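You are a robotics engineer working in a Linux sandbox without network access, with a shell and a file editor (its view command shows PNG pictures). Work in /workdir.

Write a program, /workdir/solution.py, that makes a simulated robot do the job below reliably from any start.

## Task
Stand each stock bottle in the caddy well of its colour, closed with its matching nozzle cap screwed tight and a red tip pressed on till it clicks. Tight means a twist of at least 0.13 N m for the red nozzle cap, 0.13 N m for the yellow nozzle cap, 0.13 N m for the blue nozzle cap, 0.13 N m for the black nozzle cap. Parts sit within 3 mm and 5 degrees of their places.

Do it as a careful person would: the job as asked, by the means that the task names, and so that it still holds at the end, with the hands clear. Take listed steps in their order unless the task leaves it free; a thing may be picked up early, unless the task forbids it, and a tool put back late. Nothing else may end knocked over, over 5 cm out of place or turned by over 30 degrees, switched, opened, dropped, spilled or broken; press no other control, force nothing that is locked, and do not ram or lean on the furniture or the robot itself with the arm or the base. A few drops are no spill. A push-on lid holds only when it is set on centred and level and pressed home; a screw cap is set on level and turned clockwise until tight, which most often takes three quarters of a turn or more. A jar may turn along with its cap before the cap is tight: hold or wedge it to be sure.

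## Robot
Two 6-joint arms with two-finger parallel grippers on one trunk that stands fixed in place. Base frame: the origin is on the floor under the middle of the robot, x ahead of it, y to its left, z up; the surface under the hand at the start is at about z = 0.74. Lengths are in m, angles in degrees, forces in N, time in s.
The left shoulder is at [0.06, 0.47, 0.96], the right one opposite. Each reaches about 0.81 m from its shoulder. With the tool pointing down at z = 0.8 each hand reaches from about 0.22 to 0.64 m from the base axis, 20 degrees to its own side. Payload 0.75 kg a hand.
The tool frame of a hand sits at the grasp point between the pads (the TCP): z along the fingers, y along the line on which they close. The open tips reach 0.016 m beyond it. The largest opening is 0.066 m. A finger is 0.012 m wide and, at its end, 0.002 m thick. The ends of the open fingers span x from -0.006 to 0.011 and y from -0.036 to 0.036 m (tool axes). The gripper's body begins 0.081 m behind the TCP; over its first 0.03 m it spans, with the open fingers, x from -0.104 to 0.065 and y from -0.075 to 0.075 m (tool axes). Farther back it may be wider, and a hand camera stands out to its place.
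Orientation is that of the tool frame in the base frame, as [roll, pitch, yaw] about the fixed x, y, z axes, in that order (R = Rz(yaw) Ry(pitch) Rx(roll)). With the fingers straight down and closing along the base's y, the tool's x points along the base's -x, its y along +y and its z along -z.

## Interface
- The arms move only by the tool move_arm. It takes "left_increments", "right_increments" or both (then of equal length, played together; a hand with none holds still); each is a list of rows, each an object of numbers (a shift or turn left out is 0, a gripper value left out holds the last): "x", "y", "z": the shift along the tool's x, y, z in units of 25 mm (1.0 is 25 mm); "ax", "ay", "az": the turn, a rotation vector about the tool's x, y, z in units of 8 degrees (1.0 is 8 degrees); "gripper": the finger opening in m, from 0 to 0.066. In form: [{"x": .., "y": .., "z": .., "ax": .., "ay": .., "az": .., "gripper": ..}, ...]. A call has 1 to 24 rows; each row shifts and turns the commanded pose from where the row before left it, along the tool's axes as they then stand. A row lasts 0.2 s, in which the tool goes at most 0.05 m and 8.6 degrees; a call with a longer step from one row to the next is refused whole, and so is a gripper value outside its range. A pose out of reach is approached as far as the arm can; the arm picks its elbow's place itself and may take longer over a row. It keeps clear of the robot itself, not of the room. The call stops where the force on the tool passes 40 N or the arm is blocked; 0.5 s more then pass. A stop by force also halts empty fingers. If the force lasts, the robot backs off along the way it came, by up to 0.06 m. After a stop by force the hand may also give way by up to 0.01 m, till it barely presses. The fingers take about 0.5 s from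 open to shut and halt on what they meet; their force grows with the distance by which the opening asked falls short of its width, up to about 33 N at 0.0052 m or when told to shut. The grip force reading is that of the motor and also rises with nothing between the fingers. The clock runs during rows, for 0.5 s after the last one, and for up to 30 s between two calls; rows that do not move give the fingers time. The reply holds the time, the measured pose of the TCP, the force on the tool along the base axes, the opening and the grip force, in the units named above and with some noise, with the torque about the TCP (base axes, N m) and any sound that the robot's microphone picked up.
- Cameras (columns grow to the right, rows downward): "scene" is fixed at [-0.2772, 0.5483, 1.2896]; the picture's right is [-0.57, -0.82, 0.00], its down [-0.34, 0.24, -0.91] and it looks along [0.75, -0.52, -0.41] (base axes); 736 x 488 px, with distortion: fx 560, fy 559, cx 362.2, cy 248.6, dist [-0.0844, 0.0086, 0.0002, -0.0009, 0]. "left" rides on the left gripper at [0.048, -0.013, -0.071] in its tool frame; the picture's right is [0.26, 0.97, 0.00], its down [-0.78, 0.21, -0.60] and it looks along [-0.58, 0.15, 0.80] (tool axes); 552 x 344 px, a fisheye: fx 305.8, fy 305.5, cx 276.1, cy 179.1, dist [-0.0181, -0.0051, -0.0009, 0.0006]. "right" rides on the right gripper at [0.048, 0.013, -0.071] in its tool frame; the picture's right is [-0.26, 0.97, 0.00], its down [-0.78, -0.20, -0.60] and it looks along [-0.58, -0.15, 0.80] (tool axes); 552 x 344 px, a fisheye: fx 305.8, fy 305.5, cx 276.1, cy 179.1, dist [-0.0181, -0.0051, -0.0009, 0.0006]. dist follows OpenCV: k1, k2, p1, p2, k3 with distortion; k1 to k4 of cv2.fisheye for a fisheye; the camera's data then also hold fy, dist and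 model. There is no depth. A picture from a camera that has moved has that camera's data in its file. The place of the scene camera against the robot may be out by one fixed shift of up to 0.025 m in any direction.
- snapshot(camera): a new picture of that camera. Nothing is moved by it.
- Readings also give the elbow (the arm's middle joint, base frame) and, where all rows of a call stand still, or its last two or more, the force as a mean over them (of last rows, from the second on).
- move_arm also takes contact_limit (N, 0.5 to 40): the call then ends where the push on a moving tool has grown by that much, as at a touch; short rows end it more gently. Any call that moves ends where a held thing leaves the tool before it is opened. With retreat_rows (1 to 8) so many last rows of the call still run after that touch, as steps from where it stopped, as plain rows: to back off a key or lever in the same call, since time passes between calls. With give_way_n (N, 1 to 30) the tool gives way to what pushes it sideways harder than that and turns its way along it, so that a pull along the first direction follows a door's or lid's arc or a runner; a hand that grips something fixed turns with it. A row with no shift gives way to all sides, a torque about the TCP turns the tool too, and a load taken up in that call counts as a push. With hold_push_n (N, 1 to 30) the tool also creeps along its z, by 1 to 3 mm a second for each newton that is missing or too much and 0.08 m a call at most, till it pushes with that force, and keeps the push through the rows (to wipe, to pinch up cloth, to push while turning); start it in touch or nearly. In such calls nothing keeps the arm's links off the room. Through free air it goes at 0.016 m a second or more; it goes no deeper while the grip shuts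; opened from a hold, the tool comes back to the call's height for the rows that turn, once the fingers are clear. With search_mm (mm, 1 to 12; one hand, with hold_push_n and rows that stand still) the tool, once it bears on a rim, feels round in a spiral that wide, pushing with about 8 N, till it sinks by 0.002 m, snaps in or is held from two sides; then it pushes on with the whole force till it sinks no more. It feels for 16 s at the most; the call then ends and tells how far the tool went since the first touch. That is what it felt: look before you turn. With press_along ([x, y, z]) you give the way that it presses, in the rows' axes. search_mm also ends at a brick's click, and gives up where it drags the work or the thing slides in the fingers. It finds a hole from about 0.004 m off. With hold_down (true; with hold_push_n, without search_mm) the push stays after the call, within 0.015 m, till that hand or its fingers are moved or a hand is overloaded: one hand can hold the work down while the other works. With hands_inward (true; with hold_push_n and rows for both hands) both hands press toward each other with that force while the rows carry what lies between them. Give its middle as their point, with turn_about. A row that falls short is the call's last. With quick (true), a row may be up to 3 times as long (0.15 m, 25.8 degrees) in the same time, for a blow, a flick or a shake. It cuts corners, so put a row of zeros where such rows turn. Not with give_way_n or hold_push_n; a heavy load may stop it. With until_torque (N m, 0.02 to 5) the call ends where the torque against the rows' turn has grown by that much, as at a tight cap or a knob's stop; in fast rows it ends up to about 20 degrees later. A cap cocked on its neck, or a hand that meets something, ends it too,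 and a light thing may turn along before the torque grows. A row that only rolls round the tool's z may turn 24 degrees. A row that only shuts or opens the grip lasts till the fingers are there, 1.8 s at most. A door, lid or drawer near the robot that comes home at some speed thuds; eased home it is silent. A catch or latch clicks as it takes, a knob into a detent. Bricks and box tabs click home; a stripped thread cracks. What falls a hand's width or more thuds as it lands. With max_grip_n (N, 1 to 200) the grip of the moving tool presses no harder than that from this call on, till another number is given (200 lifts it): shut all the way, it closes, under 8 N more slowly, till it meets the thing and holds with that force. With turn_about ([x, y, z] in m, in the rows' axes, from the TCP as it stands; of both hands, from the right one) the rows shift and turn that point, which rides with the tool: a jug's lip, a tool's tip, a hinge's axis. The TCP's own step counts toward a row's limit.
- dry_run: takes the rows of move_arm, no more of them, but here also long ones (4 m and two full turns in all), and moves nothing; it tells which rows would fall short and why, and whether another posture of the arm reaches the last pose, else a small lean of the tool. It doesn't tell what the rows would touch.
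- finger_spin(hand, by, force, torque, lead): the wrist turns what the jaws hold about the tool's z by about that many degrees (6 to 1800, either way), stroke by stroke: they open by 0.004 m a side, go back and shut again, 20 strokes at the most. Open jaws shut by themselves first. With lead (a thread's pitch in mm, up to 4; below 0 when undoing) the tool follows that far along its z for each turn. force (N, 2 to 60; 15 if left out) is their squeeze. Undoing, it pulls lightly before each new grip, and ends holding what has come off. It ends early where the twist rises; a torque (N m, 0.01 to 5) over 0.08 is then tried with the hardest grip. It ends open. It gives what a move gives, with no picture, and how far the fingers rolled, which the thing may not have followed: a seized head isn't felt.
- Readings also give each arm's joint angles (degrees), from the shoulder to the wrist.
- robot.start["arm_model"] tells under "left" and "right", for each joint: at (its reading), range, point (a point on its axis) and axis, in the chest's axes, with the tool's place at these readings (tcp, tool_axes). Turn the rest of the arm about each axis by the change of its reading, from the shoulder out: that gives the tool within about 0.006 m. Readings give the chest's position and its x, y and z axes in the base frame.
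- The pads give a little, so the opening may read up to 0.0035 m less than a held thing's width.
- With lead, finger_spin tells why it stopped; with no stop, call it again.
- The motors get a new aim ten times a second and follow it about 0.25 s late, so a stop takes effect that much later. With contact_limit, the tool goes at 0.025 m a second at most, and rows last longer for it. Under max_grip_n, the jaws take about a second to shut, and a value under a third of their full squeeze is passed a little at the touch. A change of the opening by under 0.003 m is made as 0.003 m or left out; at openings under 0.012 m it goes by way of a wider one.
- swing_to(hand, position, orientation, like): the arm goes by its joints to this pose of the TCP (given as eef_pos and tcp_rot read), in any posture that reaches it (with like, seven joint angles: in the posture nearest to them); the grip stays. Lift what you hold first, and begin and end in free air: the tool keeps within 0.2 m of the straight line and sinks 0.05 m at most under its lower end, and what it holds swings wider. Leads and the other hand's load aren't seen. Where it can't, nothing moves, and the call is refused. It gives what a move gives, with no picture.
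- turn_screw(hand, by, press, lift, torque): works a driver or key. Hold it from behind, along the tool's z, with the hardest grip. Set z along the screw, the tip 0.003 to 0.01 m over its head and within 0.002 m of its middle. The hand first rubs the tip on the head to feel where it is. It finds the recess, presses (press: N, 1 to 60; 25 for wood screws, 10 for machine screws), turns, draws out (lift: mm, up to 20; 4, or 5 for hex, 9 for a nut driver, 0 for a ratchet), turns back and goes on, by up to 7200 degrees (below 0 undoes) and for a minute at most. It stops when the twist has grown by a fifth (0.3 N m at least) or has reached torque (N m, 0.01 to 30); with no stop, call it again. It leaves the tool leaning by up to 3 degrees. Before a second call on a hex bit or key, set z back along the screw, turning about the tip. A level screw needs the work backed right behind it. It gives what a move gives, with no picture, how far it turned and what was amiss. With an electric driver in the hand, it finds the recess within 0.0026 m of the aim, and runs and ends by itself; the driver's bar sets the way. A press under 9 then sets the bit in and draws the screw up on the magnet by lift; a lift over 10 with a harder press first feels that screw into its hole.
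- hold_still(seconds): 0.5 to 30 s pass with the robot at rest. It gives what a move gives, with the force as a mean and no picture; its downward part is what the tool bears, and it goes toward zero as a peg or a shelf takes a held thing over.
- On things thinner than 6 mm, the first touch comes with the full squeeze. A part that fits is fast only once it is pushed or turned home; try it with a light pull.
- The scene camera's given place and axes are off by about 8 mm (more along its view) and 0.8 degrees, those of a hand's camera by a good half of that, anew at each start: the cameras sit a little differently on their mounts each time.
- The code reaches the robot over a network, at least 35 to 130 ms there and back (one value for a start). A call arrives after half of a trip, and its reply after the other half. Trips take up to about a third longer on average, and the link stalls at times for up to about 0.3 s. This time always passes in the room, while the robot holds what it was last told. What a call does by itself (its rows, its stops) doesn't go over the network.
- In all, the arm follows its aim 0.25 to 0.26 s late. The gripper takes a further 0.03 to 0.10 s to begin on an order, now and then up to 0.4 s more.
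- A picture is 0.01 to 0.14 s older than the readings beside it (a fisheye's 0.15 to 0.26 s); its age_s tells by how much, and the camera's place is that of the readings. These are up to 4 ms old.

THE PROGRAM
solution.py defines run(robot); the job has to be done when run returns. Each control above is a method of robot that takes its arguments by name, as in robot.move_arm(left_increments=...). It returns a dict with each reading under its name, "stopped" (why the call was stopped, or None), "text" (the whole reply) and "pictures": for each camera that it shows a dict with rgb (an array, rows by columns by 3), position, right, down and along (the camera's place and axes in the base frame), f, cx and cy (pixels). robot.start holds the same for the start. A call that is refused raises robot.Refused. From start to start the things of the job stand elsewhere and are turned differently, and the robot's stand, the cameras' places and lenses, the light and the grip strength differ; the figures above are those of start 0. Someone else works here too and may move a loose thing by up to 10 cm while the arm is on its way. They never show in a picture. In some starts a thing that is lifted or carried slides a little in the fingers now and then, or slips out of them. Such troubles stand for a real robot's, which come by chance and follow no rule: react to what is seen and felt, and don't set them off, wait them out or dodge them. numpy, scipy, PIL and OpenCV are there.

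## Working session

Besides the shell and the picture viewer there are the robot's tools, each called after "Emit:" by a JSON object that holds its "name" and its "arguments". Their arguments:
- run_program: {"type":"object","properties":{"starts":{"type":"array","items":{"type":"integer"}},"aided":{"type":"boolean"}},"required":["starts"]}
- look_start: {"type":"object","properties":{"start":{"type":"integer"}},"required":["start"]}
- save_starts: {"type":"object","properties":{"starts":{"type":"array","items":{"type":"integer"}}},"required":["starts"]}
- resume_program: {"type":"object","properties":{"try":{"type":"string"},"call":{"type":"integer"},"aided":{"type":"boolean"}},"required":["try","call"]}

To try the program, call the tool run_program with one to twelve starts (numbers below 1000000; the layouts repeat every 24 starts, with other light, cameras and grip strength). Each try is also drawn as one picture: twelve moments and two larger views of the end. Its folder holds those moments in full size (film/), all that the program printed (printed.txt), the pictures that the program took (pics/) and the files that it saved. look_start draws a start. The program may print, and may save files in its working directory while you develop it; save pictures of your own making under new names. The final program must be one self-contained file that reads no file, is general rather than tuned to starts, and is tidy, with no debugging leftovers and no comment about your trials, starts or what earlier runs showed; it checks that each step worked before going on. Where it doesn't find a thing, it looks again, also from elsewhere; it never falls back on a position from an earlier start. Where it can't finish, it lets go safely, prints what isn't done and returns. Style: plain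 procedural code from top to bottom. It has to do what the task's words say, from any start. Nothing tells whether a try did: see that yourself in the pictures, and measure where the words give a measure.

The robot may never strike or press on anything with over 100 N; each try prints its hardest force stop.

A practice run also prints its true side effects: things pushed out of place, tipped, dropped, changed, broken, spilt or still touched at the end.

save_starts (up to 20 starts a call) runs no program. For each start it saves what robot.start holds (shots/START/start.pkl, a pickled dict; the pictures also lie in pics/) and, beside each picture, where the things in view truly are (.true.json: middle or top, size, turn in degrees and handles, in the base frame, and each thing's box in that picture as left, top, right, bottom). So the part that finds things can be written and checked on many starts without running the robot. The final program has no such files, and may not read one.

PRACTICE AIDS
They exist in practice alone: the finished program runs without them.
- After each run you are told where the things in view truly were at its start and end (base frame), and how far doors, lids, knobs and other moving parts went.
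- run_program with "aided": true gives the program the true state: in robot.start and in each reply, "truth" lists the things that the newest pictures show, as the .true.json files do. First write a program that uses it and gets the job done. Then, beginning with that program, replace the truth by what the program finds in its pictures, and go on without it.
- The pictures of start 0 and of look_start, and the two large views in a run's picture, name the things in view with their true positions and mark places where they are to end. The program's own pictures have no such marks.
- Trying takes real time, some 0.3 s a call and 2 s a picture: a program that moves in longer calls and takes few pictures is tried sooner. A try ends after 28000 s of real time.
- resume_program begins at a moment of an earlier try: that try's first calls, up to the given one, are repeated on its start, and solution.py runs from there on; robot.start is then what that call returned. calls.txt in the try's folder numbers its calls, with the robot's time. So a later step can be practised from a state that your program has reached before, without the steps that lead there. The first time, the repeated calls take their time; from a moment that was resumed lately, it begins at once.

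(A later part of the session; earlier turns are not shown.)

```bash
cd /workdir && cat src/a_base.py src/b_motion.py
```

```text
import itertools

import cv2
import numpy as np
from scipy import ndimage
from scipy.spatial.transform import Rotation

DEG = np.pi / 180
EX, EY, EZ = np.eye(3)
HANDS = ("left", "right")
COLOURS = ("red", "yellow", "blue", "black")

# The arms: shoulder, upper arm, forearm, wrist to TCP.
SHOULDER = {"left": np.array([0.06, 0.47, 0.96]), "right": np.array([0.06, -0.47, 0.96])}
UPPER_ARM = np.array([0.05955, 0.0, 0.3])
FOREARM = 0.3
HAND_LENGTH = 0.1997
JOINT_LOW = np.array([-120, -100, 22, -170, -101, -170]) * DEG
JOINT_HIGH = np.array([120, 67, 160, 170, 122, 170]) * DEG
COMPLIANCE = np.array([1.33, 0.216, 0.252, 5.5, 1.55, 5.5]) * DEG
DROOP = np.array([0.0, 0.163, 0.165, 1.4, 0.65, 1.4]) * DEG
STICTION = np.array([0.24, 0.59, 0.43, 0.07, 0.1, 0.3]) * DEG
OPEN = 0.066
# How far off the six joint readings, the shoulder's place and the shift and turn of the camera's mount may be.
ERROR_SPREAD = np.r_[np.array([0.8, 0.5, 0.5, 2.5, 1.5, 2.5]) * DEG, [0.002] * 3, 0.003, 0.003, 0.005, [0.4 * DEG] * 3]

# Cross sections of a finger: along the tool's x, outward from the gap, along the tool's z.
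FINGER_END = np.array([[8.3, 0, 15.7], [8.3, 1.65, 15.7], [-1.6, 1.65, 15.7], [-1.6, 0, 15.7]]) / 1000
FINGER_ROOT = np.array([[22, 5.5, -40], [19.2, 26.7, -40], [-12.5, 26.7, -40], [-21.5, 5.5, -40]]) / 1000
FINGER_HEEL = np.array([[33, 6, -52], [31, 42, -52], [-26, 42, -80], [-30, 6, -70], [30, 42, -68]]) / 1000

TABLE_Z = 0.74
BOARD_HALF = np.array([0.32, 0.1])
BOARD_Z = 0.749
CADDY_HALF = np.array([0.152, 0.044])
CADDY_HEIGHT = 0.048
WELL_RADIUS = 0.0265
WELLS = np.array([[k * 0.075, 0.008, 0.0] for k in (-1.5, -0.5, 0.5, 1.5)])
MARK_OFFSET = np.array([0.0, -0.04, 0.0])


# ---------------------------------------------------------------- geometry

def unit(v):
    v = np.asarray(v, float)
    return v / (np.linalg.norm(v, axis=-1, keepdims=True) + 1e-12)


def norm(v):
    return np.linalg.norm(v, axis=-1)


def wrap(a):
    return (a + np.pi) % (2 * np.pi) - np.pi


def turn(vector):
    return Rotation.from_rotvec(vector).as_matrix()


def turn_vector(R):
    return Rotation.from_matrix(R).as_rotvec()


def about(axis, angle):
    """Rotation matrices about axis 0, 1 or 2, for one angle or an array of them."""
    angle = np.asarray(angle, float)
    i, j = (axis + 1) % 3, (axis + 2) % 3
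    R = np.zeros(angle.shape + (3, 3))
    R[..., axis, axis] = 1
    R[..., i, i] = R[..., j, j] = np.cos(angle)
    R[..., j, i] = np.sin(angle)
    R[..., i, j] = -R[..., j, i]
    return R


def turn_onto(a, b):
    """The least rotation that takes direction a to direction b."""
    axis = np.cross(a, b)
    if norm(axis) < 1e-9:
        axis = np.cross(a, EX if abs(a[0]) < 0.9 else EY) * 1e-9
    return turn(unit(axis * 1e6) * np.arctan2(norm(axis), np.dot(a, b)))


def angle_between(a, b):
    return np.arccos(np.clip(np.sum(unit(a) * unit(b), -1), -1, 1))


def tool_axes(heading, lean, spin):
    """Tool pointing down, then leant towards the heading and spun about itself (degrees)."""
    return about(2, np.multiply(heading, DEG)) @ about(1, np.pi - np.multiply(lean, DEG)) @ about(2, np.multiply(spin, DEG))


# ---------------------------------------------------------------- kinematics

def chain(base, q):
    """Elbow, wrist, TCP, tool axes and the six joint axes for joint angles q (any leading shape)."""
    q = np.asarray(q, float)
    waist = about(2, q[..., 0])
    upper = waist @ about(1, q[..., 1])
    fore = upper @ about(1, q[..., 2])
    rolled = fore @ about(2, q[..., 3])
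    R = rolled @ about(1, q[..., 4]) @ about(2, q[..., 5])
    elbow = base + upper @ UPPER_ARM
    wrist = elbow + fore[..., 2] * FOREARM
    axes = np.stack([waist[..., 2], waist[..., 1], waist[..., 1], fore[..., 2], rolled[..., 1], R[..., 2]], -2)
    return elbow, wrist, wrist + R[..., 2] * HAND_LENGTH, R, axes


def forward(base, q):
    return chain(base, q)[2:4]


def inverse(base, p, R, near=None):
    """Joint angles for a tool pose, NaN out of reach; the wrist posture nearest to near, else the plain one."""
    w = p - R[..., 2] * HAND_LENGTH - base
    length, offset = norm(UPPER_ARM), np.arctan2(UPPER_ARM[0], UPPER_ARM[2])
    c = (norm(w) ** 2 - length ** 2 - FOREARM ** 2) / (2 * length * FOREARM)
    bend = np.arccos(np.where(np.abs(c) < 1, c, np.nan))
    rise = np.arctan2(norm(w[..., :2]), w[..., 2]) - np.arctan2(FOREARM * np.sin(bend), length + FOREARM * np.cos(bend))
    waist = np.arctan2(w[..., 1], w[..., 0])
    M = np.swapaxes(about(2, waist) @ about(1, rise + bend), -1, -2) @ R
    roll = np.arctan2(M[..., 1, 2], M[..., 0, 2])
    pitch = np.arccos(np.clip(M[..., 2, 2], -1, 1))
    total = np.arctan2(M[..., 1, 0] - M[..., 0, 1], M[..., 0, 0] + M[..., 1, 1])
    a = np.stack([waist, rise - offset, bend + offset, roll, pitch, wrap(total - roll)], -1)
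    b = np.stack([waist, rise - offset, bend + offset, wrap(roll + np.pi), -pitch, wrap(total - roll + np.pi)], -1)
    if near is None:
        first = np.abs(a[..., 3]) <= np.pi / 2
    else:
        first = np.abs(a - near).sum(-1) <= np.abs(b - near).sum(-1)
    return np.where(first[..., None], a, b)


def joint_twists(base, q, origin):
    """How the point origin moves and turns with each joint: a 6 by 6 matrix, a column a joint."""
    elbow, wrist, _, _, axes = chain(base, q)
    points = np.array([base, base, elbow, wrist, wrist, wrist])
    return np.hstack([np.cross(axes, origin - points), axes]).T


def sag(q):
    """By how much each joint gives under the arm's own weight."""
    elbow, wrist, tcp, R, axes = chain(np.zeros(3), q)
    masses = [(1, 0.79, 0.68 * elbow), (2, 0.32, elbow + 0.35 * (wrist - elbow)),
              (3, 0.53, elbow + 0.87 * (wrist - elbow)), (5, 0.6, tcp + R @ [-0.008, 0, -0.11])]
    points = [np.zeros(3), np.zeros(3), elbow, wrist, wrist, wrist]
    return DROOP * [sum(axes[j] @ np.cross(at - points[j], -9.81 * kg * EZ) for last, kg, at in masses if j <= last)
                         for j in range(6)]


def joint_signs(hand):
    return np.array([-1, 1, 1, -1, 1, -1] if hand == "left" else [1] * 6)


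def read_pose(reply, hand):
    return np.array(reply[hand + "_eef_pos"], float), Rotation.from_euler("xyz", reply[hand + "_tcp_rot"], degrees=True).as_matrix()


def read_joints(reply, hand):
    """The joint angles that belong to the pose as read, which has more digits than the angles have."""
    coarse = np.array(reply[hand + "_joint angles"])[[0, 1, 3, 4, 5, 6]] * joint_signs(hand) * DEG
    p, R = read_pose(reply, hand)
    q = coarse.copy()
    for _ in range(2):
        at, axes = forward(SHOULDER[hand], q)
        J = joint_twists(SHOULDER[hand], q, at) * np.array([5, 5, 5, 1, 1, 1])[:, None]
        miss = np.r_[(p - at) * 5, turn_vector(R @ axes.T)]
        q += np.linalg.solve(J.T @ J + 0.02 * np.eye(6), J.T @ miss + 0.02 * (coarse - q))
    return q


def other_hand(hand):
    return HANDS[1 - HANDS.index(hand)]


# ---------------------------------------------------------------- moving

DEAD_ZONE = np.array([0.03, 0.03, 0.04, 0.12, 0.1, 0.3]) * DEG
FINGER_BALLS = np.array([[-0.6, 0.8, 14.7, 1], [7.3, 0.8, 14.7, 1], [-0.8, 2.8, 8, 2.4], [7.5, 2.8, 8, 2.4], [-2.5, 5, 0, 3.8], [9, 5, 0, 3.8],
                         [-4, 7.5, -10, 5.5], [10.5, 7.5, -10, 5.5], [-6, 11, -22, 8], [12.5, 11, -22, 8],
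                         [-8, 16, -38, 12], [15, 16, -38, 12], [-10, 22, -60, 18], [15, 22, -60, 18]]) / 1000
job = {}
world = {}
arms = {hand: dict(base=SHOULDER[hand], offsets=np.zeros(6), mount=np.zeros(6), balance=np.float32([0.95, 1, 1.08]),
                   slack=np.zeros(6), held=None) for hand in HANDS}


def take_in(reply):
    job["reply"] = reply
    for hand in HANDS:
        arms[hand]["read"] = read_joints(reply, hand)
        arms[hand]["width"] = reply[hand + "_opening"]
    return reply


def joints(hand):
    return arms[hand]["read"] + arms[hand]["offsets"]


def tool_pose(hand):
    return forward(arms[hand]["base"], joints(hand))


def row_between(a, b):
    shift, spin = (b[0] - a[0]) @ a[1] / 0.025, turn_vector(a[1].T @ b[1]) / (8 * DEG)
    return dict(zip(("x", "y", "z", "ax", "ay", "az"), np.r_[shift, spin].tolist()))


def send(hand, rows, **options):
    """Plays rows in calls of allowed length; ends at the first call that is stopped."""
    for first in range(0, len(rows), 24):
        reply = take_in(job["robot"].move_arm(**{hand + "_increments": rows[first:first + 24]}, **options))
        if reply["stopped"]:
            break
    return reply


def follow(hand, path, lead=1.0, **options):
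    """Runs through joint angles, a row each, aiming ahead by what the joints lose to weight and stiction."""
    arm = arms[hand]
    before, slack = joints(hand), arm["slack"]
    poses, last = [forward(SHOULDER[hand], arm["read"] - sag(before) + slack)], before
    for q in path:
        moving = np.abs(q - last) > DEAD_ZONE
        slack = np.where(moving, np.sign(q - last) * STICTION, slack)
        last = np.where(moving, q, last)
        aim = last - arm["offsets"] - sag(q) + arm["slack"] + lead * (slack - arm["slack"])
        poses.append(forward(SHOULDER[hand], aim))
    reply = send(hand, [row_between(a, b) for a, b in zip(poses, poses[1:])], **options)
    arm["slack"] = np.zeros(6) if reply["stopped"] else np.clip(aim + sag(q) - arm["read"], -STICTION, STICTION)
    return reply


def paced(hand, path, speed):
    """A dense joint path thinned to one point a row, gentle at both ends; speed 1 is near a row's limit."""
    path = np.vstack([joints(hand), path])
    p, R = forward(arms[hand]["base"], path)
    spin = np.arccos(np.clip((np.einsum("nij,nij->n", R[1:], R[:-1]) - 1) / 2, -1, 1))
    steps = np.max([norm(np.diff(p, axis=0)) / 0.035, spin / (7 * DEG), np.abs(np.diff(path, axis=0)).max(1) / (12 * DEG)], 0)
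    way = np.r_[0, np.cumsum(steps + 1e-9)]
    count = int(np.ceil(way[-1] / speed))
    shares = np.ones(count) if count < 3 else np.r_[0.4, np.ones(count), 0.6, 0.25]
    marks = np.cumsum(shares) / shares.sum() * way[-1]
    return np.stack([np.interp(marks, way, path[:, j]) for j in range(6)], 1)


def straight_path(hand, start, p, R, count=12):
    """Joint angles along the straight line from the joint angles start to a tool pose."""
    base = arms[hand]["base"]
    p0, R0 = forward(base, start)
    spin, path = turn_vector(R @ R0.T), [start]
    for share in np.arange(1, count + 1) / count:
        path.append(inverse(base, p0 + share * (p - p0), turn(share * spin) @ R0, path[-1]))
    return np.array(path[1:])


def glide(hand, p, R, speed=0.5, **options):
    return follow(hand, paced(hand, straight_path(hand, joints(hand), p, R), speed), **options)


def settle(hand, p, R, within=0.0008, tries=3):
    """Corrects the tool's pose until the readings agree with it."""
    for _ in range(tries):
        at, axes = tool_pose(hand)
        if norm(at - p) < within and norm(turn_vector(axes @ R.T)) < within * 15:
            return True
        q = inverse(arms[hand]["base"], p, R, joints(hand))
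        follow(hand, np.vstack([paced(hand, [q], 0.5), q]), lead=0.85)
    return norm(tool_pose(hand)[0] - p) < 2 * within


def set_fingers(hand, width, **options):
    return send(hand, [{"gripper": float(width)}], **options)


def hand_balls(width):
    """Balls that fill the hand, in the tool's frame: rows of centre and radius."""
    balls = [[0.049, y, -0.074, 0.017] for y in (-0.013, 0.013)] + [[0.04, 0, -0.092, 0.018]]
    balls += [[x, y, -0.092, 0.016] for x in (-0.016, 0.02) for y in (-0.06, -0.03, 0, 0.03, 0.06)]
    balls += [[-0.085, y, -0.12, 0.027] for y in (-0.008, 0.008)] + [[-0.05, 0, -0.125, 0.028]]
    balls += [[0, 0, -0.122, 0.034], [0, 0, -0.16, 0.034], [0, 0, -0.2, 0.036]]
    for side in (1, -1):
        for x, out, z, radius in FINGER_BALLS:
            balls.append([x, side * (width / 2 + out), z, radius])
    return np.array(balls)


def arm_balls(hand, q, width):
    """Centres and radii of balls that fill hand, forearm and upper arm."""
    base = arms[hand]["base"]
    elbow, wrist, p, R, _ = chain(base, q)
    balls = hand_balls(width)
    limbs = [wrist + share * (elbow - wrist) for share in np.linspace(0.15, 1, 7)] + [base + share * (elbow - base) for share in (0.2, 0.4, 0.6, 0.8)]
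    centres = np.concatenate([p[..., None, :] + balls[:, :3] @ np.swapaxes(R, -1, -2), np.stack(limbs, -2)], -2)
    return centres, np.r_[balls[:, 3], [0.036] * 6, [0.05] * 5]
```

```bash
cd /workdir && cat src/c_camera.py src/d_calib.py
```

```text
# ---------------------------------------------------------------- pictures

def take_shot(hand):
    take_in(job["robot"].hold_still(seconds=0.5))
    return make_shot(hand, job["robot"].snapshot(camera=hand)["pictures"][hand])


def make_shot(hand, picture):
    p, R = forward(SHOULDER[hand], arms[hand]["read"])
    axes = np.array([picture["right"], picture["down"], picture["along"]], float).T
    shot = dict(hand=hand, reads={name: arms[name]["read"] for name in HANDS}, width=arms[hand]["width"],
                given=((picture["position"] - p) @ R, R.T @ axes), dist=np.array(picture["dist"], float),
                focus=np.array([picture["f"], picture["fy"]]), middle=np.array([picture["cx"], picture["cy"]]),
                image=cv2.GaussianBlur(np.asarray(picture["rgb"], np.float32), (0, 0), 0.7))
    place_camera(shot)
    return shot


def mount(shot):
    """The shot as seen from the tool's frame."""
    arm = arms[shot["hand"]]
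    return dict(shot, at=shot["given"][0] + arm["mount"][:3], axes=turn(arm["mount"][3:]) @ shot["given"][1])


def place_camera(shot):
    arm, local = arms[shot["hand"]], mount(shot)
    p, R = shot["tool"] = forward(arm["base"], shot["reads"][shot["hand"]] + arm["offsets"])
    shot["at"], shot["axes"] = p + R @ local["at"], R @ local["axes"]


def project(shot, points):
    seen = (points - shot["at"]) @ shot["axes"]
    off = np.hypot(seen[..., 0], seen[..., 1]) + 1e-12
    angle = np.arctan2(off, seen[..., 2])
    square, k = np.minimum(angle, 1.4) ** 2, shot["dist"]
    bent = angle * (1 + square * (k[0] + square * (k[1] + square * (k[2] + square * k[3]))))
    return shot["middle"] + shot["focus"] * seen[..., :2] * (bent / off)[..., None]


def pixel_slopes(shot, points):
    """Pixels of the points, and how they move with the points."""
    pixels = project(shot, points + np.vstack([np.zeros(3), np.eye(3) * 1e-4])[:, None])
    return pixels[0], np.moveaxis(pixels[1:] - pixels[0], 0, -1) * 1e4


def sample(image, pixels):
    """The image at the pixels, zero outside it."""
    count = pixels.size // 2
    flat = np.zeros((count // 256 + 1, 256, 2), np.float32)
    flat.reshape(-1, 2)[:count] = pixels.reshape(-1, 2)
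    values = cv2.remap(image, flat, None, cv2.INTER_LINEAR)
    return values.reshape((-1,) + image.shape[2:])[:count].reshape(pixels.shape[:-1] + image.shape[2:])


def blot(mask, shot, corners, margin=2):
    """Takes the convex body with these corners out of the mask."""
    points = (corners[:, None] + np.linspace(0, 1, 7)[:, None, None, None] * (corners - corners[:, None])).reshape(-1, 3) \
        if len(corners) <= 16 else corners
    points = points[unit(points - shot["at"]) @ shot["axes"][:, 2] > 0.1]
    if len(points) > 2:
        hull = cv2.convexHull(np.round(project(shot, points)).astype(np.int32))
        cv2.fillConvexPoly(mask, hull, 0)
        cv2.polylines(mask, [hull], True, 0, 2 * margin + 1)


def finger_points(points, side, width):
    return points * [1, side, 1] + [0, side * width / 2 + 0.0003, 0]


def clear_view(shot):
    """A mask of the pixels that neither the own fingers nor the other arm cover."""
    mask = np.ones(shot["image"].shape[:2], np.float32)
    local = mount(shot)
    for side in (1, -1):
        for near, far in ((0, 0.25), (0.25, 0.5), (0.5, 0.75), (0.75, 1.0)):
            slices = [FINGER_END + share * (FINGER_ROOT - FINGER_END) for share in (near, far)]
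            blot(mask, local, finger_points(np.vstack(slices), side, shot["width"]), 3)
        blot(mask, local, finger_points(np.vstack([FINGER_ROOT, FINGER_HEEL]), side, shot["width"]), 3)
    other = other_hand(shot["hand"])
    centres, radii = arm_balls(other, shot["reads"][other] + arms[other]["offsets"], OPEN)
    distance = norm(centres - shot["at"])
    ahead = (centres - shot["at"]) @ shot["axes"][:, 2] > 0.2 * distance
    for (u, v), size in zip(project(shot, centres[ahead]), ((radii + 0.006) / distance)[ahead]):
        cv2.circle(mask, (int(u), int(v)), int(1.15 * size * shot["focus"][0]), 0, -1)
    return mask


def ramp(value, low, high):
    return np.clip((value - low) / (high - low), 0, 1).astype(np.float32)


def colour_maps(shot):
    """For each colour, how much each pixel looks like it."""
    image = shot["image"] * arms[shot["hand"]]["balance"]
    red, green, blue = np.moveaxis(image, 2, 0) + 6
    light = image.max(2)
    redness, warmth = (red - np.maximum(green, blue)) / red, (red - blue) / red
    usual = np.percentile(light[shot["clear"] > 0], 75)
    return dict(red=ramp(redness, 0.36, 0.56),
                yellow=ramp((green - blue) / green, 0.42, 0.62) * ramp(redness, 0.48, 0.38),
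                blue=ramp((blue - np.maximum(red, 0.85 * green)) / blue, 0.12, 0.32),
                black=ramp(light / usual, 0.5, 0.3) * ramp((light - image.min(2)) / (light + 20), 0.42, 0.28),
                wood=ramp(warmth, 0.08, 0.16) * ramp(redness, 0.55, 0.45),
                light=light / usual)


def prepare(shot):
    place_camera(shot)
    shot["clear"] = clear_view(shot)
    shot["maps"] = colour_maps(shot)
    return shot


def line_points(a, b, spacing):
    count = max(2, int(norm(b - a) / spacing))
    return a + (np.arange(count)[:, None] + 0.5) / count * (b - a), np.tile(unit(b - a), (count, 1))


def ring_directions(count):
    angles = np.arange(count) * 2 * np.pi / count
    return np.stack([np.cos(angles), np.sin(angles), 0 * angles], 1)


def edge_misses(shot, points, along, outward, reach, origin, inside=None, clear=None, lenient=0.0):
    """Seeks the edge across each outline point, up to reach pixels off.

    The map inside is to fall across the edge, outward; lenient is the weight of an edge where it does not.
    Gives how the misses change as the outline shifts and turns about origin, the misses and their weights;
    a point that is hidden has the weight -1.
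    """
    pixels, slopes = pixel_slopes(shot, points)
    tangent = unit(np.einsum("nij,nj->ni", slopes, along))
    normal = tangent[:, ::-1] * [-1, 1]
    across = np.einsum("ni,nij->nj", normal, slopes)
    sign = np.where(np.sum(across * outward, 1) < 0, -1, 1)[:, None]
    normal, across = normal * sign, across * sign
    steps = np.arange(-reach - 2, reach + 2.01, 0.5)
    probes = pixels[:, None] + normal[:, None] * steps[:, None]
    profile = sample(shot["image"], probes + np.array([-1.2, 0, 1.2])[:, None, None, None] * tangent[:, None]).mean(0)
    strength = norm(profile[:, 2:] - profile[:, :-2])[:, 2:-2]
    free = sample(shot["clear"] if clear is None else clear, probes) > 0.99
    free = free[:, :-6] & free[:, 6:] & free[:, 3:-3]
    fits = np.ones(strength.shape)
    if inside is not None:
        values = sample(inside, probes)
        fits = np.maximum(ramp(values[:, :-6] - values[:, 6:], 0.0, 0.15), np.reshape(lenient, (-1, 1)))
    steps = steps[3:-3]
    merit = np.sqrt(strength) * fits * free * np.exp(-0.5 * (steps / reach) ** 2)
    merit[:, 1:-1] *= (strength[:, 1:-1] >= strength[:, 2:]) & (strength[:, 1:-1] >= strength[:, :-2])
    best, index = merit[:, 1:-1].argmax(1) + 1, np.arange(len(points))
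    before, peak, after = (strength[index, best + k] for k in (-1, 0, 1))
    miss = steps[best] + 0.25 * np.clip((before - after) / (before - 2 * peak + after - 1e-9), -2, 2)
    weight = ramp(peak, 2, 8) * fits[index, best] * (merit[index, best] > 0)
    return np.hstack([across, np.cross(points - origin, across)]), miss, np.where(free[:, len(steps) // 2], weight, -1)


def robust_step(J, miss, weight, spread, wanted, reach):
    """The change that best removes the misses, drawn toward wanted within spread; stray misses count little."""
    change = np.zeros(J.shape[1])
    for k in range(6):
        scale = max(0.6, reach * 0.7 * 0.65 ** k)
        weights = 0.3 * np.maximum(weight, 0) / (1 + ((miss - J @ change) / scale) ** 2) ** 2 / min(scale, 1.5) ** 2
        change = np.linalg.solve(J.T @ (J * weights[:, None]) + np.diag(spread ** -2.0), J.T @ (miss * weights) + wanted / spread ** 2)
    return change


# ---------------------------------------------------------------- the fixtures, and the arms' own errors

def box_corners(pose, low, high):
    return pose[0] + np.array(list(itertools.product(*zip(low, high)))) @ pose[1].T


def caddy_corners():
    return box_corners(world["caddy"], [*-CADDY_HALF, -CADDY_HEIGHT], [*CADDY_HALF, 0])


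def rectangle_outline(half):
    """Points, tangents and outward directions round a rectangle."""
    corners = np.array([[i * half[0], j * half[1], 0] for i, j in ((1, -1), (1, 1), (-1, 1), (-1, -1), (1, -1))])
    points, along = map(np.vstack, zip(*[line_points(a, b, 0.01) for a, b in zip(corners, corners[1:])]))
    return points, along, np.cross(along, EZ)


def caddy_misses(shot, reach, origin, clear=None):
    p, R = world["caddy"]
    outward = np.tile(ring_directions(28), (4, 1))
    rims = np.repeat(WELLS, 28, 0) + WELL_RADIUS * outward, np.cross(EZ, outward), outward
    points, along, outward = (np.vstack(pair) @ R.T for pair in zip(rims, rectangle_outline(CADDY_HALF)))
    lenient = np.arange(len(points)) >= 4 * 28
    return edge_misses(shot, p + points, along, outward, reach, origin, -shot["maps"]["light"], clear, lenient)


def board_misses(shot, reach, origin):
    p, R = world["board"]
    points, along, outward = (part @ R.T for part in rectangle_outline(BOARD_HALF))
    clear = shot["clear"].copy()
    blot(clear, shot, caddy_corners(), 4)
    J, miss, weight = edge_misses(shot, p + points, along, outward, reach, origin, -shot["maps"]["light"], clear)
    return J, miss, weight * (np.sum((p + points - shot["at"]) * outward, 1) > 0)


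def finger_misses(shot, reach):
    """The outline of the open fingers in a shot, against the shift and turn of the camera's mount."""
    local, parts = mount(shot), []
    for side in (1, -1):
        end, root = (finger_points(corners, side, shot["width"]) for corners in (FINGER_END, FINGER_ROOT))
        for a, b, out in ((end[1], root[1], EX), (end[3], root[3], -EX), (end[0], end[3], EZ)):
            points, along = line_points(a, a + 0.85 * (b - a), 0.002)
            parts.append((points, along, np.tile(out, (len(points), 1))))
    clear = np.ones(shot["image"].shape[:2], np.float32)
    J, miss, weight = edge_misses(local, *map(np.vstack, zip(*parts)), reach, local["at"], -shot["image"].max(2) / 255, clear)
    return -J, miss, weight


def fingers_shot(shots):
    """The brightest of several shots for each pixel, which leaves only the fingers dark."""
    shot = dict(shots[0], image=np.max([shot["image"] for shot in shots], 0))
    arm = arms[shot["hand"]]
    for reach in (30, 24, 16, 10, 6, 3):
        arm["mount"] += robust_step(*finger_misses(shot, reach), ERROR_SPREAD[9:] * [1, 1, 1, 0.01, 0.01, 0.01], -arm["mount"], reach)
    return shot


def find_wells(shot, height):
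    """Places where a dark round hole shows in wood at this height."""
    step = 0.002
    grid = np.stack(np.meshgrid(np.arange(0.24, 0.74, step), np.arange(-0.42, 0.36, step), [height], indexing="ij"), -1)[:, :, 0]
    pixels = project(shot, grid)
    light = cv2.GaussianBlur(np.log(sample(shot["maps"]["light"], pixels) + 0.05), (0, 0), 1)
    wood = sample(shot["maps"]["wood"] * shot["clear"], pixels) > 0.5
    score = np.zeros(light.shape, np.float32)
    for direction in ring_directions(16)[:, :2]:
        outer, inner = (tuple(-np.round(direction * radius / step).astype(int)) for radius in (0.032, 0.021))
        rise = np.roll(light, outer, (0, 1)) - np.roll(light, inner, (0, 1))
        score += np.clip(rise / 0.25, -1, 1) * np.roll(wood, outer, (0, 1)) * np.roll(wood, inner, (0, 1)) / 16
    score = cv2.GaussianBlur(score, (0, 0), 2)
    return grid[(score == cv2.dilate(score, np.ones((25, 25)))) & (score > 0.55)]


def sight_caddy(shot):
    """The caddy as one shot shows it, told by its holes and colour marks: merit, pose, and which well is seen where."""
    holes = find_wells(shot, BOARD_Z + CADDY_HEIGHT)
    if len(holes) == 0:
        return 0, None, []
    R = about(2, np.arange(0, 360, 3) * DEG)
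    p = holes[:, None, None] - np.einsum("aij,kj->kai", R, WELLS)

    def shown(name, places):
        pixels = project(shot, p[..., None, :] + np.einsum("aij,kj->aki", R, places))
        return (2 * sample(shot["maps"][name], pixels) - 1) * sample(shot["clear"], pixels)

    wells = p[..., None, :] + np.einsum("aij,kj->aki", R, WELLS)
    gaps = norm(wells[..., None, :] - holes)
    merit = ramp(gaps.min(-1), 0.016, 0.004).sum(-1) + 0.3 * shown("wood", WELLS).sum(-1)
    for k in (0, 2):
        marks = WELLS[k] + MARK_OFFSET + np.array([[x, y, 0] for x in (-0.008, 0.008) for y in (-0.003, 0, 0.003)])
        merit = merit + shown(COLOURS[k], marks).max(-1)
    best = np.unravel_index(merit.argmax(), merit.shape)
    seen = [(k, project(shot, holes[gap.argmin()])) for k, gap in enumerate(gaps[best]) if gap.min() < 0.014]
    return merit[best], (p[best], R[best[2]]), seen


def table_grid(step, height):
    return np.stack(np.meshgrid(np.arange(0.18, 0.86, step), np.arange(-0.62, 0.62, step), [height], indexing="ij"), -1)[:, :, 0]


def find_board(shots):
    """The grey board is where the wood of the table ends all round."""
    step = 0.004
    grid, votes, counts = table_grid(step, BOARD_Z), 0, 0.5
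    for shot in shots:
        clear, pixels = shot["clear"].copy(), project(shot, grid)
        blot(clear, shot, caddy_corners())
        votes = votes + sample((2 * shot["maps"]["wood"] - 1) * clear, pixels)
        counts = counts + sample(clear, pixels)
    offsets = np.stack(np.meshgrid(*[np.arange(-90, 91) * step] * 2, indexing="ij"), -1)
    found = []
    for yaw in np.arange(-110, -69, 2) * DEG:
        beyond = (np.abs(offsets @ about(2, yaw)[:2, :2]) - BOARD_HALF).max(-1)
        score = cv2.filter2D(np.float32(votes / counts), -1, np.float32(np.sign(beyond) * (np.abs(beyond) < 0.025)), borderType=cv2.BORDER_CONSTANT)
        found.append((score.max(), grid.reshape(-1, 3)[score.argmax()], about(2, yaw)))
    return max(found, key=lambda entry: entry[0])[1:]


def camera_twists(shot, origin):
    """How the camera shifts and turns about origin with each of its arm's 15 errors."""
    arm, R = arms[shot["hand"]], shot["tool"][1]
    twists = np.zeros((6, 15))
    twists[:, :6] = joint_twists(arm["base"], shot["reads"][shot["hand"]] + arm["offsets"], origin)
    twists[:3, 6:9], twists[:3, 9:12] = np.eye(3), R
    twists[:3, 12:], twists[3:, 12:] = np.cross(R.T, origin - shot["at"]).T, R
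    return twists


def shifted(pose, change, origin):
    R = turn(change[3:])
    return origin + R @ (pose[0] - origin) + change[:3], R @ pose[1]


def adjust(shots, sightings, fingers, reach):
    """One step that fits the errors of both arms and the poses of caddy and board to what the shots show."""
    origin, blocks = world["caddy"][0], []

    def add(hand, arm_part, miss, weight, column=0, own=0):
        J = np.zeros((len(miss), 42))
        J[:, column:column + 6] = own
        J[:, 15 * HANDS.index(hand):][:, :15] = arm_part
        blocks.append((J, miss, weight))

    for shot, column, (J, miss, weight) in sightings(origin):
        add(shot["hand"], -J @ camera_twists(shot, origin), miss, weight, column, J)
    for shot in fingers:
        J, miss, weight = finger_misses(shot, 3)
        add(shot["hand"], np.hstack([np.zeros((len(J), 9)), J]), miss, weight)
    errors = [np.r_[arms[hand]["offsets"], arms[hand]["base"] - SHOULDER[hand], arms[hand]["mount"]] for hand in HANDS]
    level = np.r_[0, 0, BOARD_Z + CADDY_HEIGHT - origin[2], np.cross(world["caddy"][1][:, 2], EZ)]
    spread = np.r_[ERROR_SPREAD, ERROR_SPREAD, 0.05, 0.05, 0.003, 0.05, 0.05, 0.1, 0.05, 0.05, 1e-6, 1e-6, 1e-6, 0.1]
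    change = robust_step(*map(np.concatenate, zip(*blocks)), spread, np.r_[-errors[0], -errors[1], level, np.zeros(6)], reach)
    for hand, error in zip(HANDS, errors + change[:30].reshape(2, 15)):
        arms[hand].update(offsets=error[:6], base=SHOULDER[hand] + error[6:9], mount=error[9:])
    world["caddy"] = shifted(world["caddy"], change[30:36], origin)
    if "board" in world:
        world["board"] = shifted(world["board"], change[36:], origin)
    for shot in shots:
        place_camera(shot)


def well_misses(shot, seen, origin):
    p, R = world["caddy"]
    points = p + WELLS[[k for k, _ in seen]] @ R.T
    pixels, slopes = pixel_slopes(shot, points)
    J = np.concatenate([slopes, np.cross((points - origin)[:, None], slopes)], -1)
    return J.reshape(-1, 6), (np.array([pixel for _, pixel in seen]) - pixels).ravel(), np.ones(2 * len(seen))


def balance_colours(shots):
    """Sets each camera's gains so that the board looks grey."""
    p, R = world["board"]
    points = p + (np.random.default_rng(0).uniform(-0.9, 0.9, (400, 3)) * [*BOARD_HALF, 0]) @ R.T
    for hand in HANDS:
        seen = []
        for shot in shots:
            clear, pixels = shot["clear"].copy(), project(shot, points)
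            blot(clear, shot, caddy_corners())
            if shot["hand"] == hand:
                seen.append(sample(shot["image"], pixels)[sample(clear, pixels) > 0.99])
        seen = np.vstack(seen) + 1
        arms[hand]["balance"] = np.float32(1 / np.median(seen / seen[:, 1:2], 0))


def calibrate(shots):
    """Finds caddy and board, and from them the errors of the arms' readings. Tells whether the shots then agree."""
    fingers = [fingers_shot([shot for shot in shots if shot["hand"] == hand]) for hand in HANDS]
    sighted = [(shot, *sight_caddy(prepare(shot))) for shot in shots]
    sighted = [entry for entry in sighted if entry[1] > 2.4]
    if min(sum(entry[0]["hand"] == hand for entry in sighted) for hand in HANDS) < 2:
        return False
    world["caddy"] = max(sighted, key=lambda entry: entry[1])[2]
    for reach in (60, 30, 12, 5):
        adjust(shots, lambda origin: [(shot, 30, well_misses(shot, seen, origin)) for shot, _, _, seen in sighted], fingers, reach)
    world["board"] = find_board(shots)
    balance_colours(shots)
    world["board"] = find_board([prepare(shot) for shot in shots])
    for reach in (10, 8, 6, 4, 3, 2, 2):
        adjust(shots, lambda origin: [(shot, column, misses(shot, reach, origin)) for shot in shots
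                                      for column, misses in ((30, caddy_misses), (36, board_misses))], fingers, reach)
    agreement = []
    for hand in HANDS:
        _, miss, weight = map(np.concatenate, zip(*[caddy_misses(shot, 3, shot["at"]) for shot in shots if shot["hand"] == hand]))
        agreement.append(np.mean(np.abs(miss[weight > 0.5]) < 0.8))
    job["agreement"] = agreement
    return min(agreement) > 0.6
```

```bash
cd /workdir && cat off.py t2.py exp/common.py exp/e2.py src/log.py mk.sh rl.py sh.py truth.py; ls runs runs/007* | head -60; cat exp/e6.py exp/e7.py
```

```text
import pickle,sys,rl,time,glob
from mont import mont
for f in sorted(glob.glob('/workdir/src/[a-g]_*.py')): exec(compile(open(f).read(),f,'exec'))
np.set_printoptions(linewidth=200,suppress=True,precision=2)
def reset():
    world.clear(); job.clear()
    for h in HANDS: arms[h].update(base=SHOULDER[h],offsets=np.zeros(6),mount=np.zeros(6),balance=np.float32([0.95,1,1.08]),held=None)
def loadshots(run,st):
    L=rl.load(run,st); out=[]
    for e in rl.shots(L):
        if e['hand']=='scene': continue
        take_in(e['read']); s=make_shot(e['hand'],e['pic']); s['n']=e['n']; s['truth']=e['truth']; out.append(s)
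    return L,out
def bgr(s): return np.clip(s['image'],0,255).astype(np.uint8)[:,:,::-1].copy()
def dots(im,s,X,col=(0,255,0)):
    for u in project(s,np.reshape(X,(-1,3))):
        if np.abs(u).max()<2000: cv2.circle(im,tuple(np.round(u*16).astype(int).tolist()),14,col,-1,cv2.LINE_AA,4)
from off import *
L,S=loadshots(7,53); S=[s for s in S if s['width']>.06]
W=pickle.load(open('/tmp/cal53.pkl','rb'))[0]
for h in HANDS: arms[h].update(offsets=W[h][:6],base=SHOULDER[h]+W[h][12:15],mount=W[h][6:12].copy())
for s in S: prepare(s)
p,R=W['caddy']; xs=np.arange(-.17,.17,.0004); ys=np.arange(.06,-.06,-.0004); X=p+np.stack(np.broadcast_arrays(xs[None],ys[:,None],0),-1)@R.T
acc=[np.where(sample(s['clear'],project(s,X))[...,None]>.99,sample(s['image'],project(s,X)),np.nan) for s in S]
im=np.nan_to_num(np.nanmedian(acc,0)).astype(np.uint8)[:,:,::-1].copy(); im[::25,::4]=0; im[::4,::25]=0
ims=[]
for k in (0,6,12,18):
    s=S[k]; a=bgr(s); a[s['clear']<1,1]+=40; ims.append(a)
    m=s['maps']; ims.append((255*np.clip(m['red'][...,None]*[0,0,1]+m['yellow'][...,None]*[0,1,1]+m['blue'][...,None]*[1,0,0]+m['black'][...,None]*[0,.5,0]+m['wood'][...,None]*.25,0,1)).astype(np.uint8))
mont(ims,4,'v/b.png',.75); b=cv2.imread('v/b.png'); cv2.imwrite('v/a.png',np.vstack([b,cv2.copyMakeBorder(im,0,0,0,b.shape[1]-im.shape[1],0)]))
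import time
np.set_printoptions(linewidth=200,suppress=True,precision=2)
CAL={53:dict(left=([0.33,-0.04,-0.37,-1.97,-1.93,0.3],[-4.94,3.24,-0.41]),right=([-0.49,-0.22,0.34,0.51,0.44,1.48],[-0.1,2.44,1.53]))}
def begin(robot,st=53):
    job['robot']=robot=_Log(robot); take_in(robot.start)
    for h in HANDS:
        arms[h]['offsets']=np.array(CAL[st][h][0])*DEG; arms[h]['base']=SHOULDER[h]+np.array(CAL[st][h][1])/1000
    return robot
def say(tag,h,p=None,R=None):
    r=job['reply']; a,A=tool_pose(h)
    s='%s t%.1f'%(tag,r['t'])
    s+=' p'+str(a*1000) if p is None else ' e'+str((a-p)*1000)+str(turn_vector(A@R.T)/DEG)
    print(s,'F',r[h+'_contact_force'],'T',r[h+'_torque'],'o',r[h+'_opening'],r[h+'_gripper_force'],r['stopped'] or '',[l for l in r['text'].split('\n') if not l.startswith(('left_','right_','chest','head','t:','left joints','right joints'))] or '')
def jgo(h,p,R,speed=1):
    q=inverse(arms[h]['base'],np.array(p,float),R); assert np.isfinite(q).all(),p
    return follow(h,paced(h,np.linspace(joints(h),q,30),speed))
def peek(cam,*names):
    r=job['robot'].snapshot(camera=cam)
    for t in r.get('truth',[]):
        if any(n in t['name'] for n in names): print('   #',t['name'],t['centre'],t['yaw'],t['tilt'])
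    return r.get('truth',[])
def radial(h,p): return np.arctan2(p[1]-SHOULDER[h][1],p[0]-SHOULDER[h][0])/DEG
def pusher(h):
    arm=arms[h]; B=arm['base']; aim=[arm['read']-sag(joints(h))+arm['slack']]
    def to(qs,**o):
        P=[forward(SHOULDER[h],x) for x in [aim[0]]+list(qs)]; aim[0]=qs[-1]
        return send(h,[row_between(a,b) for a,b in zip(P,P[1:])],**o)
    def pushed(p,R,F):
        q=inverse(B,p,R,joints(h)); J=joint_twists(B,q,p)
        d=COMPLIANCE*(J[:3].T@[0,0,-F])
        return q-arm['offsets']-sag(q)+d+np.sign(d)*STICTION*[0,1,1,0,0,0]*.5
    return to,pushed
def run(robot):
    robot=_Log(robot)
    def go(hand,p,R,pic=True):
        p=np.array(p,float); q=ik(hand,p,R)
        if q is None: print('no ik',p); return
        try: r=robot.swing_to(hand=hand,position=[float(x) for x in p],orientation=rpy(R),like=like(hand,q))
        except robot.Refused as e: print('refused',p); return
        r=robot.hold_still(seconds=0.5)
        if pic: robot.snapshot(camera=hand)
    go('right',[0.25,-0.42,1.05],tool(),False)
    for h,s in(('left',1),('right',-1)):
        for p,a in POSES:
            R=tool(s*a[0],a[1],s*a[2])
            if len(a)>3: R=R@ry(-a[3]*D)
            go(h,[p[0],s*p[1],p[2]],R)
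        for g in [0.039,0.014]:
            robot.move_arm(**{h+'_increments':[{'gripper':g},{},{}]}); robot.snapshot(camera=h)
    robot.snapshot(camera='scene')
POSES=[([0.30,0.10,1.05],(0,0,0)),([0.33,0.05,0.98],(-50,0,0)),([0.36,0.0,1.0],(-55,30,70)),([0.45,0.05,1.0],(-47,45,160)),([0.40,0.12,1.0],(-45,80,165)),([0.52,0.28,1.02],(-20,40,160)),
 ([0.45,0.25,1.0],(-90,15,0)),([0.42,0.15,1.0],(-10,25,-90)),([0.22,0.20,1.0],(-20,-15,0)),([0.45,0.36,1.05],(0,0,0)),([0.27,0.33,1.08],(0,0,0)),([0.25,0.42,1.0],(0,-15,0))]
import pickle as _pk, time as _tm
class _Log:
    def __init__(s,robot):
        s._r=robot; s.start=robot.start; s.Refused=robot.Refused; s._f=open('log.pkl','wb'); s._n=0; s._w('start',{},robot.start)
    def _w(s,name,kw,r):
        r2=dict(r); r2['pictures']={c:{k:(cv2.imencode('.png',v[:,:,::-1])[1] if k=='rgb' else v) for k,v in p.items()} for c,p in r.get('pictures',{}).items()}
        _pk.dump((s._n,name,kw,r2,_tm.time()),s._f); s._f.flush(); s._n+=1
    def note(s,name,**kw):
        _pk.dump((s._n-1,'note:'+name,kw,{},_tm.time()),s._f); s._f.flush()
    def __getattr__(s,name):
        def f(**kw):
            r=getattr(s._r,name)(**kw); s._w(name,kw,r); return r
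        return f
#!/bin/bash
cd /workdir; cat src/a_base.py src/b_motion.py src/log.py exp/common.py exp/$1.py > solution.py; python3 -c "import ast;ast.parse(open('solution.py').read())"
import pickle,glob,cv2,numpy as np
def rundir(n,s=None):
    return sorted(glob.glob(f'/workdir/runs/{int(n):03d}_*'+('' if s is None else f'start{s}')))[0]
def load(n,s=None,decode=True):
    fs=glob.glob(rundir(n,s)+'/**/log.pkl',recursive=True)
    f=open(fs[0],'rb'); out=[]
    while True:
        try: e=pickle.load(f)
        except Exception: break
        if decode:
            for p in e[3].get('pictures',{}).values(): p['rgb']=cv2.imdecode(p['rgb'],1)[:,:,::-1].copy()
        out.append(e)
    return out
def shots(L):
    out=[];last=None
    for e in L:
        if 'left_eef_pos' in e[3]: last=e[3]
        if e[1]=='snapshot':
            c,p=list(e[3]['pictures'].items())[0]; out.append(dict(n=e[0],hand=c,pic=p,read=last,truth=e[3].get('truth')))
    return out
import rl,sys
from mont import mont
L=rl.load(int(sys.argv[1]),int(sys.argv[2])); S=rl.shots(L)
if len(sys.argv)>3: S=eval('S[%s]'%sys.argv[3])
cols=3 if len(S)<10 else 4 if len(S)<21 else 5
mont([s['pic']['rgb'][:,:,::-1].copy() for s in S],cols,'v/a.png',min(1,3.0/cols),labels=[s['n'] for s in S])
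import json,glob
def things(s):
    out={}
    for c in ['scene','left','right']:
        for t in json.load(open(f'shots/{s}/pics/000_{c}.true.json'))['things']:
            out[(t['name'],tuple(t['centre']) if 'centre' in t else None)]=t
    return list(out.values())
if __name__=='__main__':
    import sys
    for s in range(int(sys.argv[1]),int(sys.argv[2])):
        T=things(s)
        print('==',s)
        for key in ['caddy','board','bottle','cap','tip']:
            print('  ',key,' | '.join(f"{t['name'].split()[0][:3] if key in('bottle','cap') else ''} {t['centre'][0]*1000:.0f},{t['centre'][1]*1000:.0f},{t['centre'][2]*1000:.0f}"+(f" y{t['yaw']:.0f}" if t['tilt']>3 or key in('caddy','board') else '')+(f" t{t['tilt']}" if t['tilt'] else '') for t in T if t['name'].endswith(key)))
runs:
003_start6
004_start12
005_start3
006_start27
006_start3
006_start51
007_start48
007_start49
007_start50
007_start51
007_start52
007_start53
007_start54
007_start55
007_start56
007_start57
007_start58
007_start59
008_start53
009_start53
010_start53
011_start53
012_start53

runs/007_start48:
calls.txt
film
film.png
log.pkl
pics
printed.txt
solution.py

runs/007_start49:
calls.txt
film
film.png
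log.pkl
pics
printed.txt
solution.py

runs/007_start50:
calls.txt
film
film.png
log.pkl
pics
printed.txt
solution.py

runs/007_start51:
calls.txt
film
film.png
log.pkl
pics
printed.txt
solution.py
def run(robot):
    robot=begin(robot); h='left'
    S=np.array([0.311,-0.031,0.74]); R=tool_axes(-75,80,0); p=S+[0,0,.07]-R@[0.003,0,0.0]
    glide(h,p-R[:,2]*.06,R,0.7); settle(h,p-R[:,2]*.06,R); say('pre',h,p,R); peek(h,'black')
    glide(h,p,R,0.3); settle(h,p,R); say('at',h,p,R); set_fingers(h,0); say('shut',h,p,R); T=peek(h,'black')
    h='right'; c=[t['centre'] for t in T if t['name']=='black stock bottle'][0]
    p=np.array([c[0],c[1],0.74+.162+.018]); R=tool_axes(60,0,-160)
    glide(h,p+[0,0,.004],R,1); settle(h,p+[0,0,.004],R); say('near',h,p,R)
    print('CALL',robot._n)
    p=p-[0,0,.008]
    to,pushed=pusher(h)
    to([pushed(p+[0,0,z],R,F) for z,F in ((.009,0),(.006,0),(.003,0),(0,0),(0,3),(0,6),(0,6))]); say('on',h,p,R)
    peek('left','black')
    s=-160; 
    for k in range(8):
        to([pushed(p-[0,0,0.004*(s+160+d)/320],tool_axes(60,0,s+d),6) for d in (8,16,24,32,40,40)],until_torque=0.25); s+=40; say('s%d'%s,h,p,tool_axes(60,0,s))
        if k%2 or job['reply']['stopped']: peek('left','black')
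        if job['reply']['stopped']: break
    print('CALL',robot._n)
    if job['reply']['stopped']: return
    p=p-[0,0,.004]
    to([pushed(p,tool_axes(60,0,s),F) for F in (3,0,0)]); say('rel',h,p,tool_axes(60,0,s))
    set_fingers(h,0.05); to([pushed(p,tool_axes(60,0,x),0) for x in np.linspace(160,-20,10)]); s=-20; set_fingers(h,0); say('shut',h,p,tool_axes(60,0,s))
    for k in range(8):
        to([pushed(p,tool_axes(60,0,s+d),3) for d in (4,8,12,15,15)],until_torque=0.25); s+=15; say('s%d'%s,h,p,tool_axes(60,0,s))
        if k%2 or job['reply']['stopped']: peek('left','black')
        if job['reply']['stopped']: break
def run(robot):
    robot=begin(robot); h='right'; arms[h]['slack']=STICTION*[0,1,1,0,0,2]
    for k in range(14):
        send(h,[{'az':2/8},{}]); r=job['reply']; print(k,r[h+'_torque'][2],'%.1f'%(joints(h)[5]/DEG),end=' | ')
        if 'sound' in r['text']: print(r['text'])
        if k%7==6: peek('left','black nozzle')
    for k in range(3):
        send(h,[{'az':5/8},{'az':5/8},{}]); r=job['reply']; print(k,r[h+'_torque'][2],'%.1f'%(joints(h)[5]/DEG),end=' | ')
    say('end',h); peek('left','black')
    set_fingers(h,0.06); p,R=tool_pose(h); glide(h,p+[0,0,.05],R); T=peek(h,'black','tip')
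    h='right'; p=np.array([0.334,-0.12,0.746])
    jgo(h,[0.37,-0.2,1.0],tool_axes(45,0,-90)); jgo(h,p+[0.03,-0.03,.1],tool_axes(45,0,180-40)); set_fingers(h,0.03); T=peek(h,'tip')
    print('CALL',robot._n)
```

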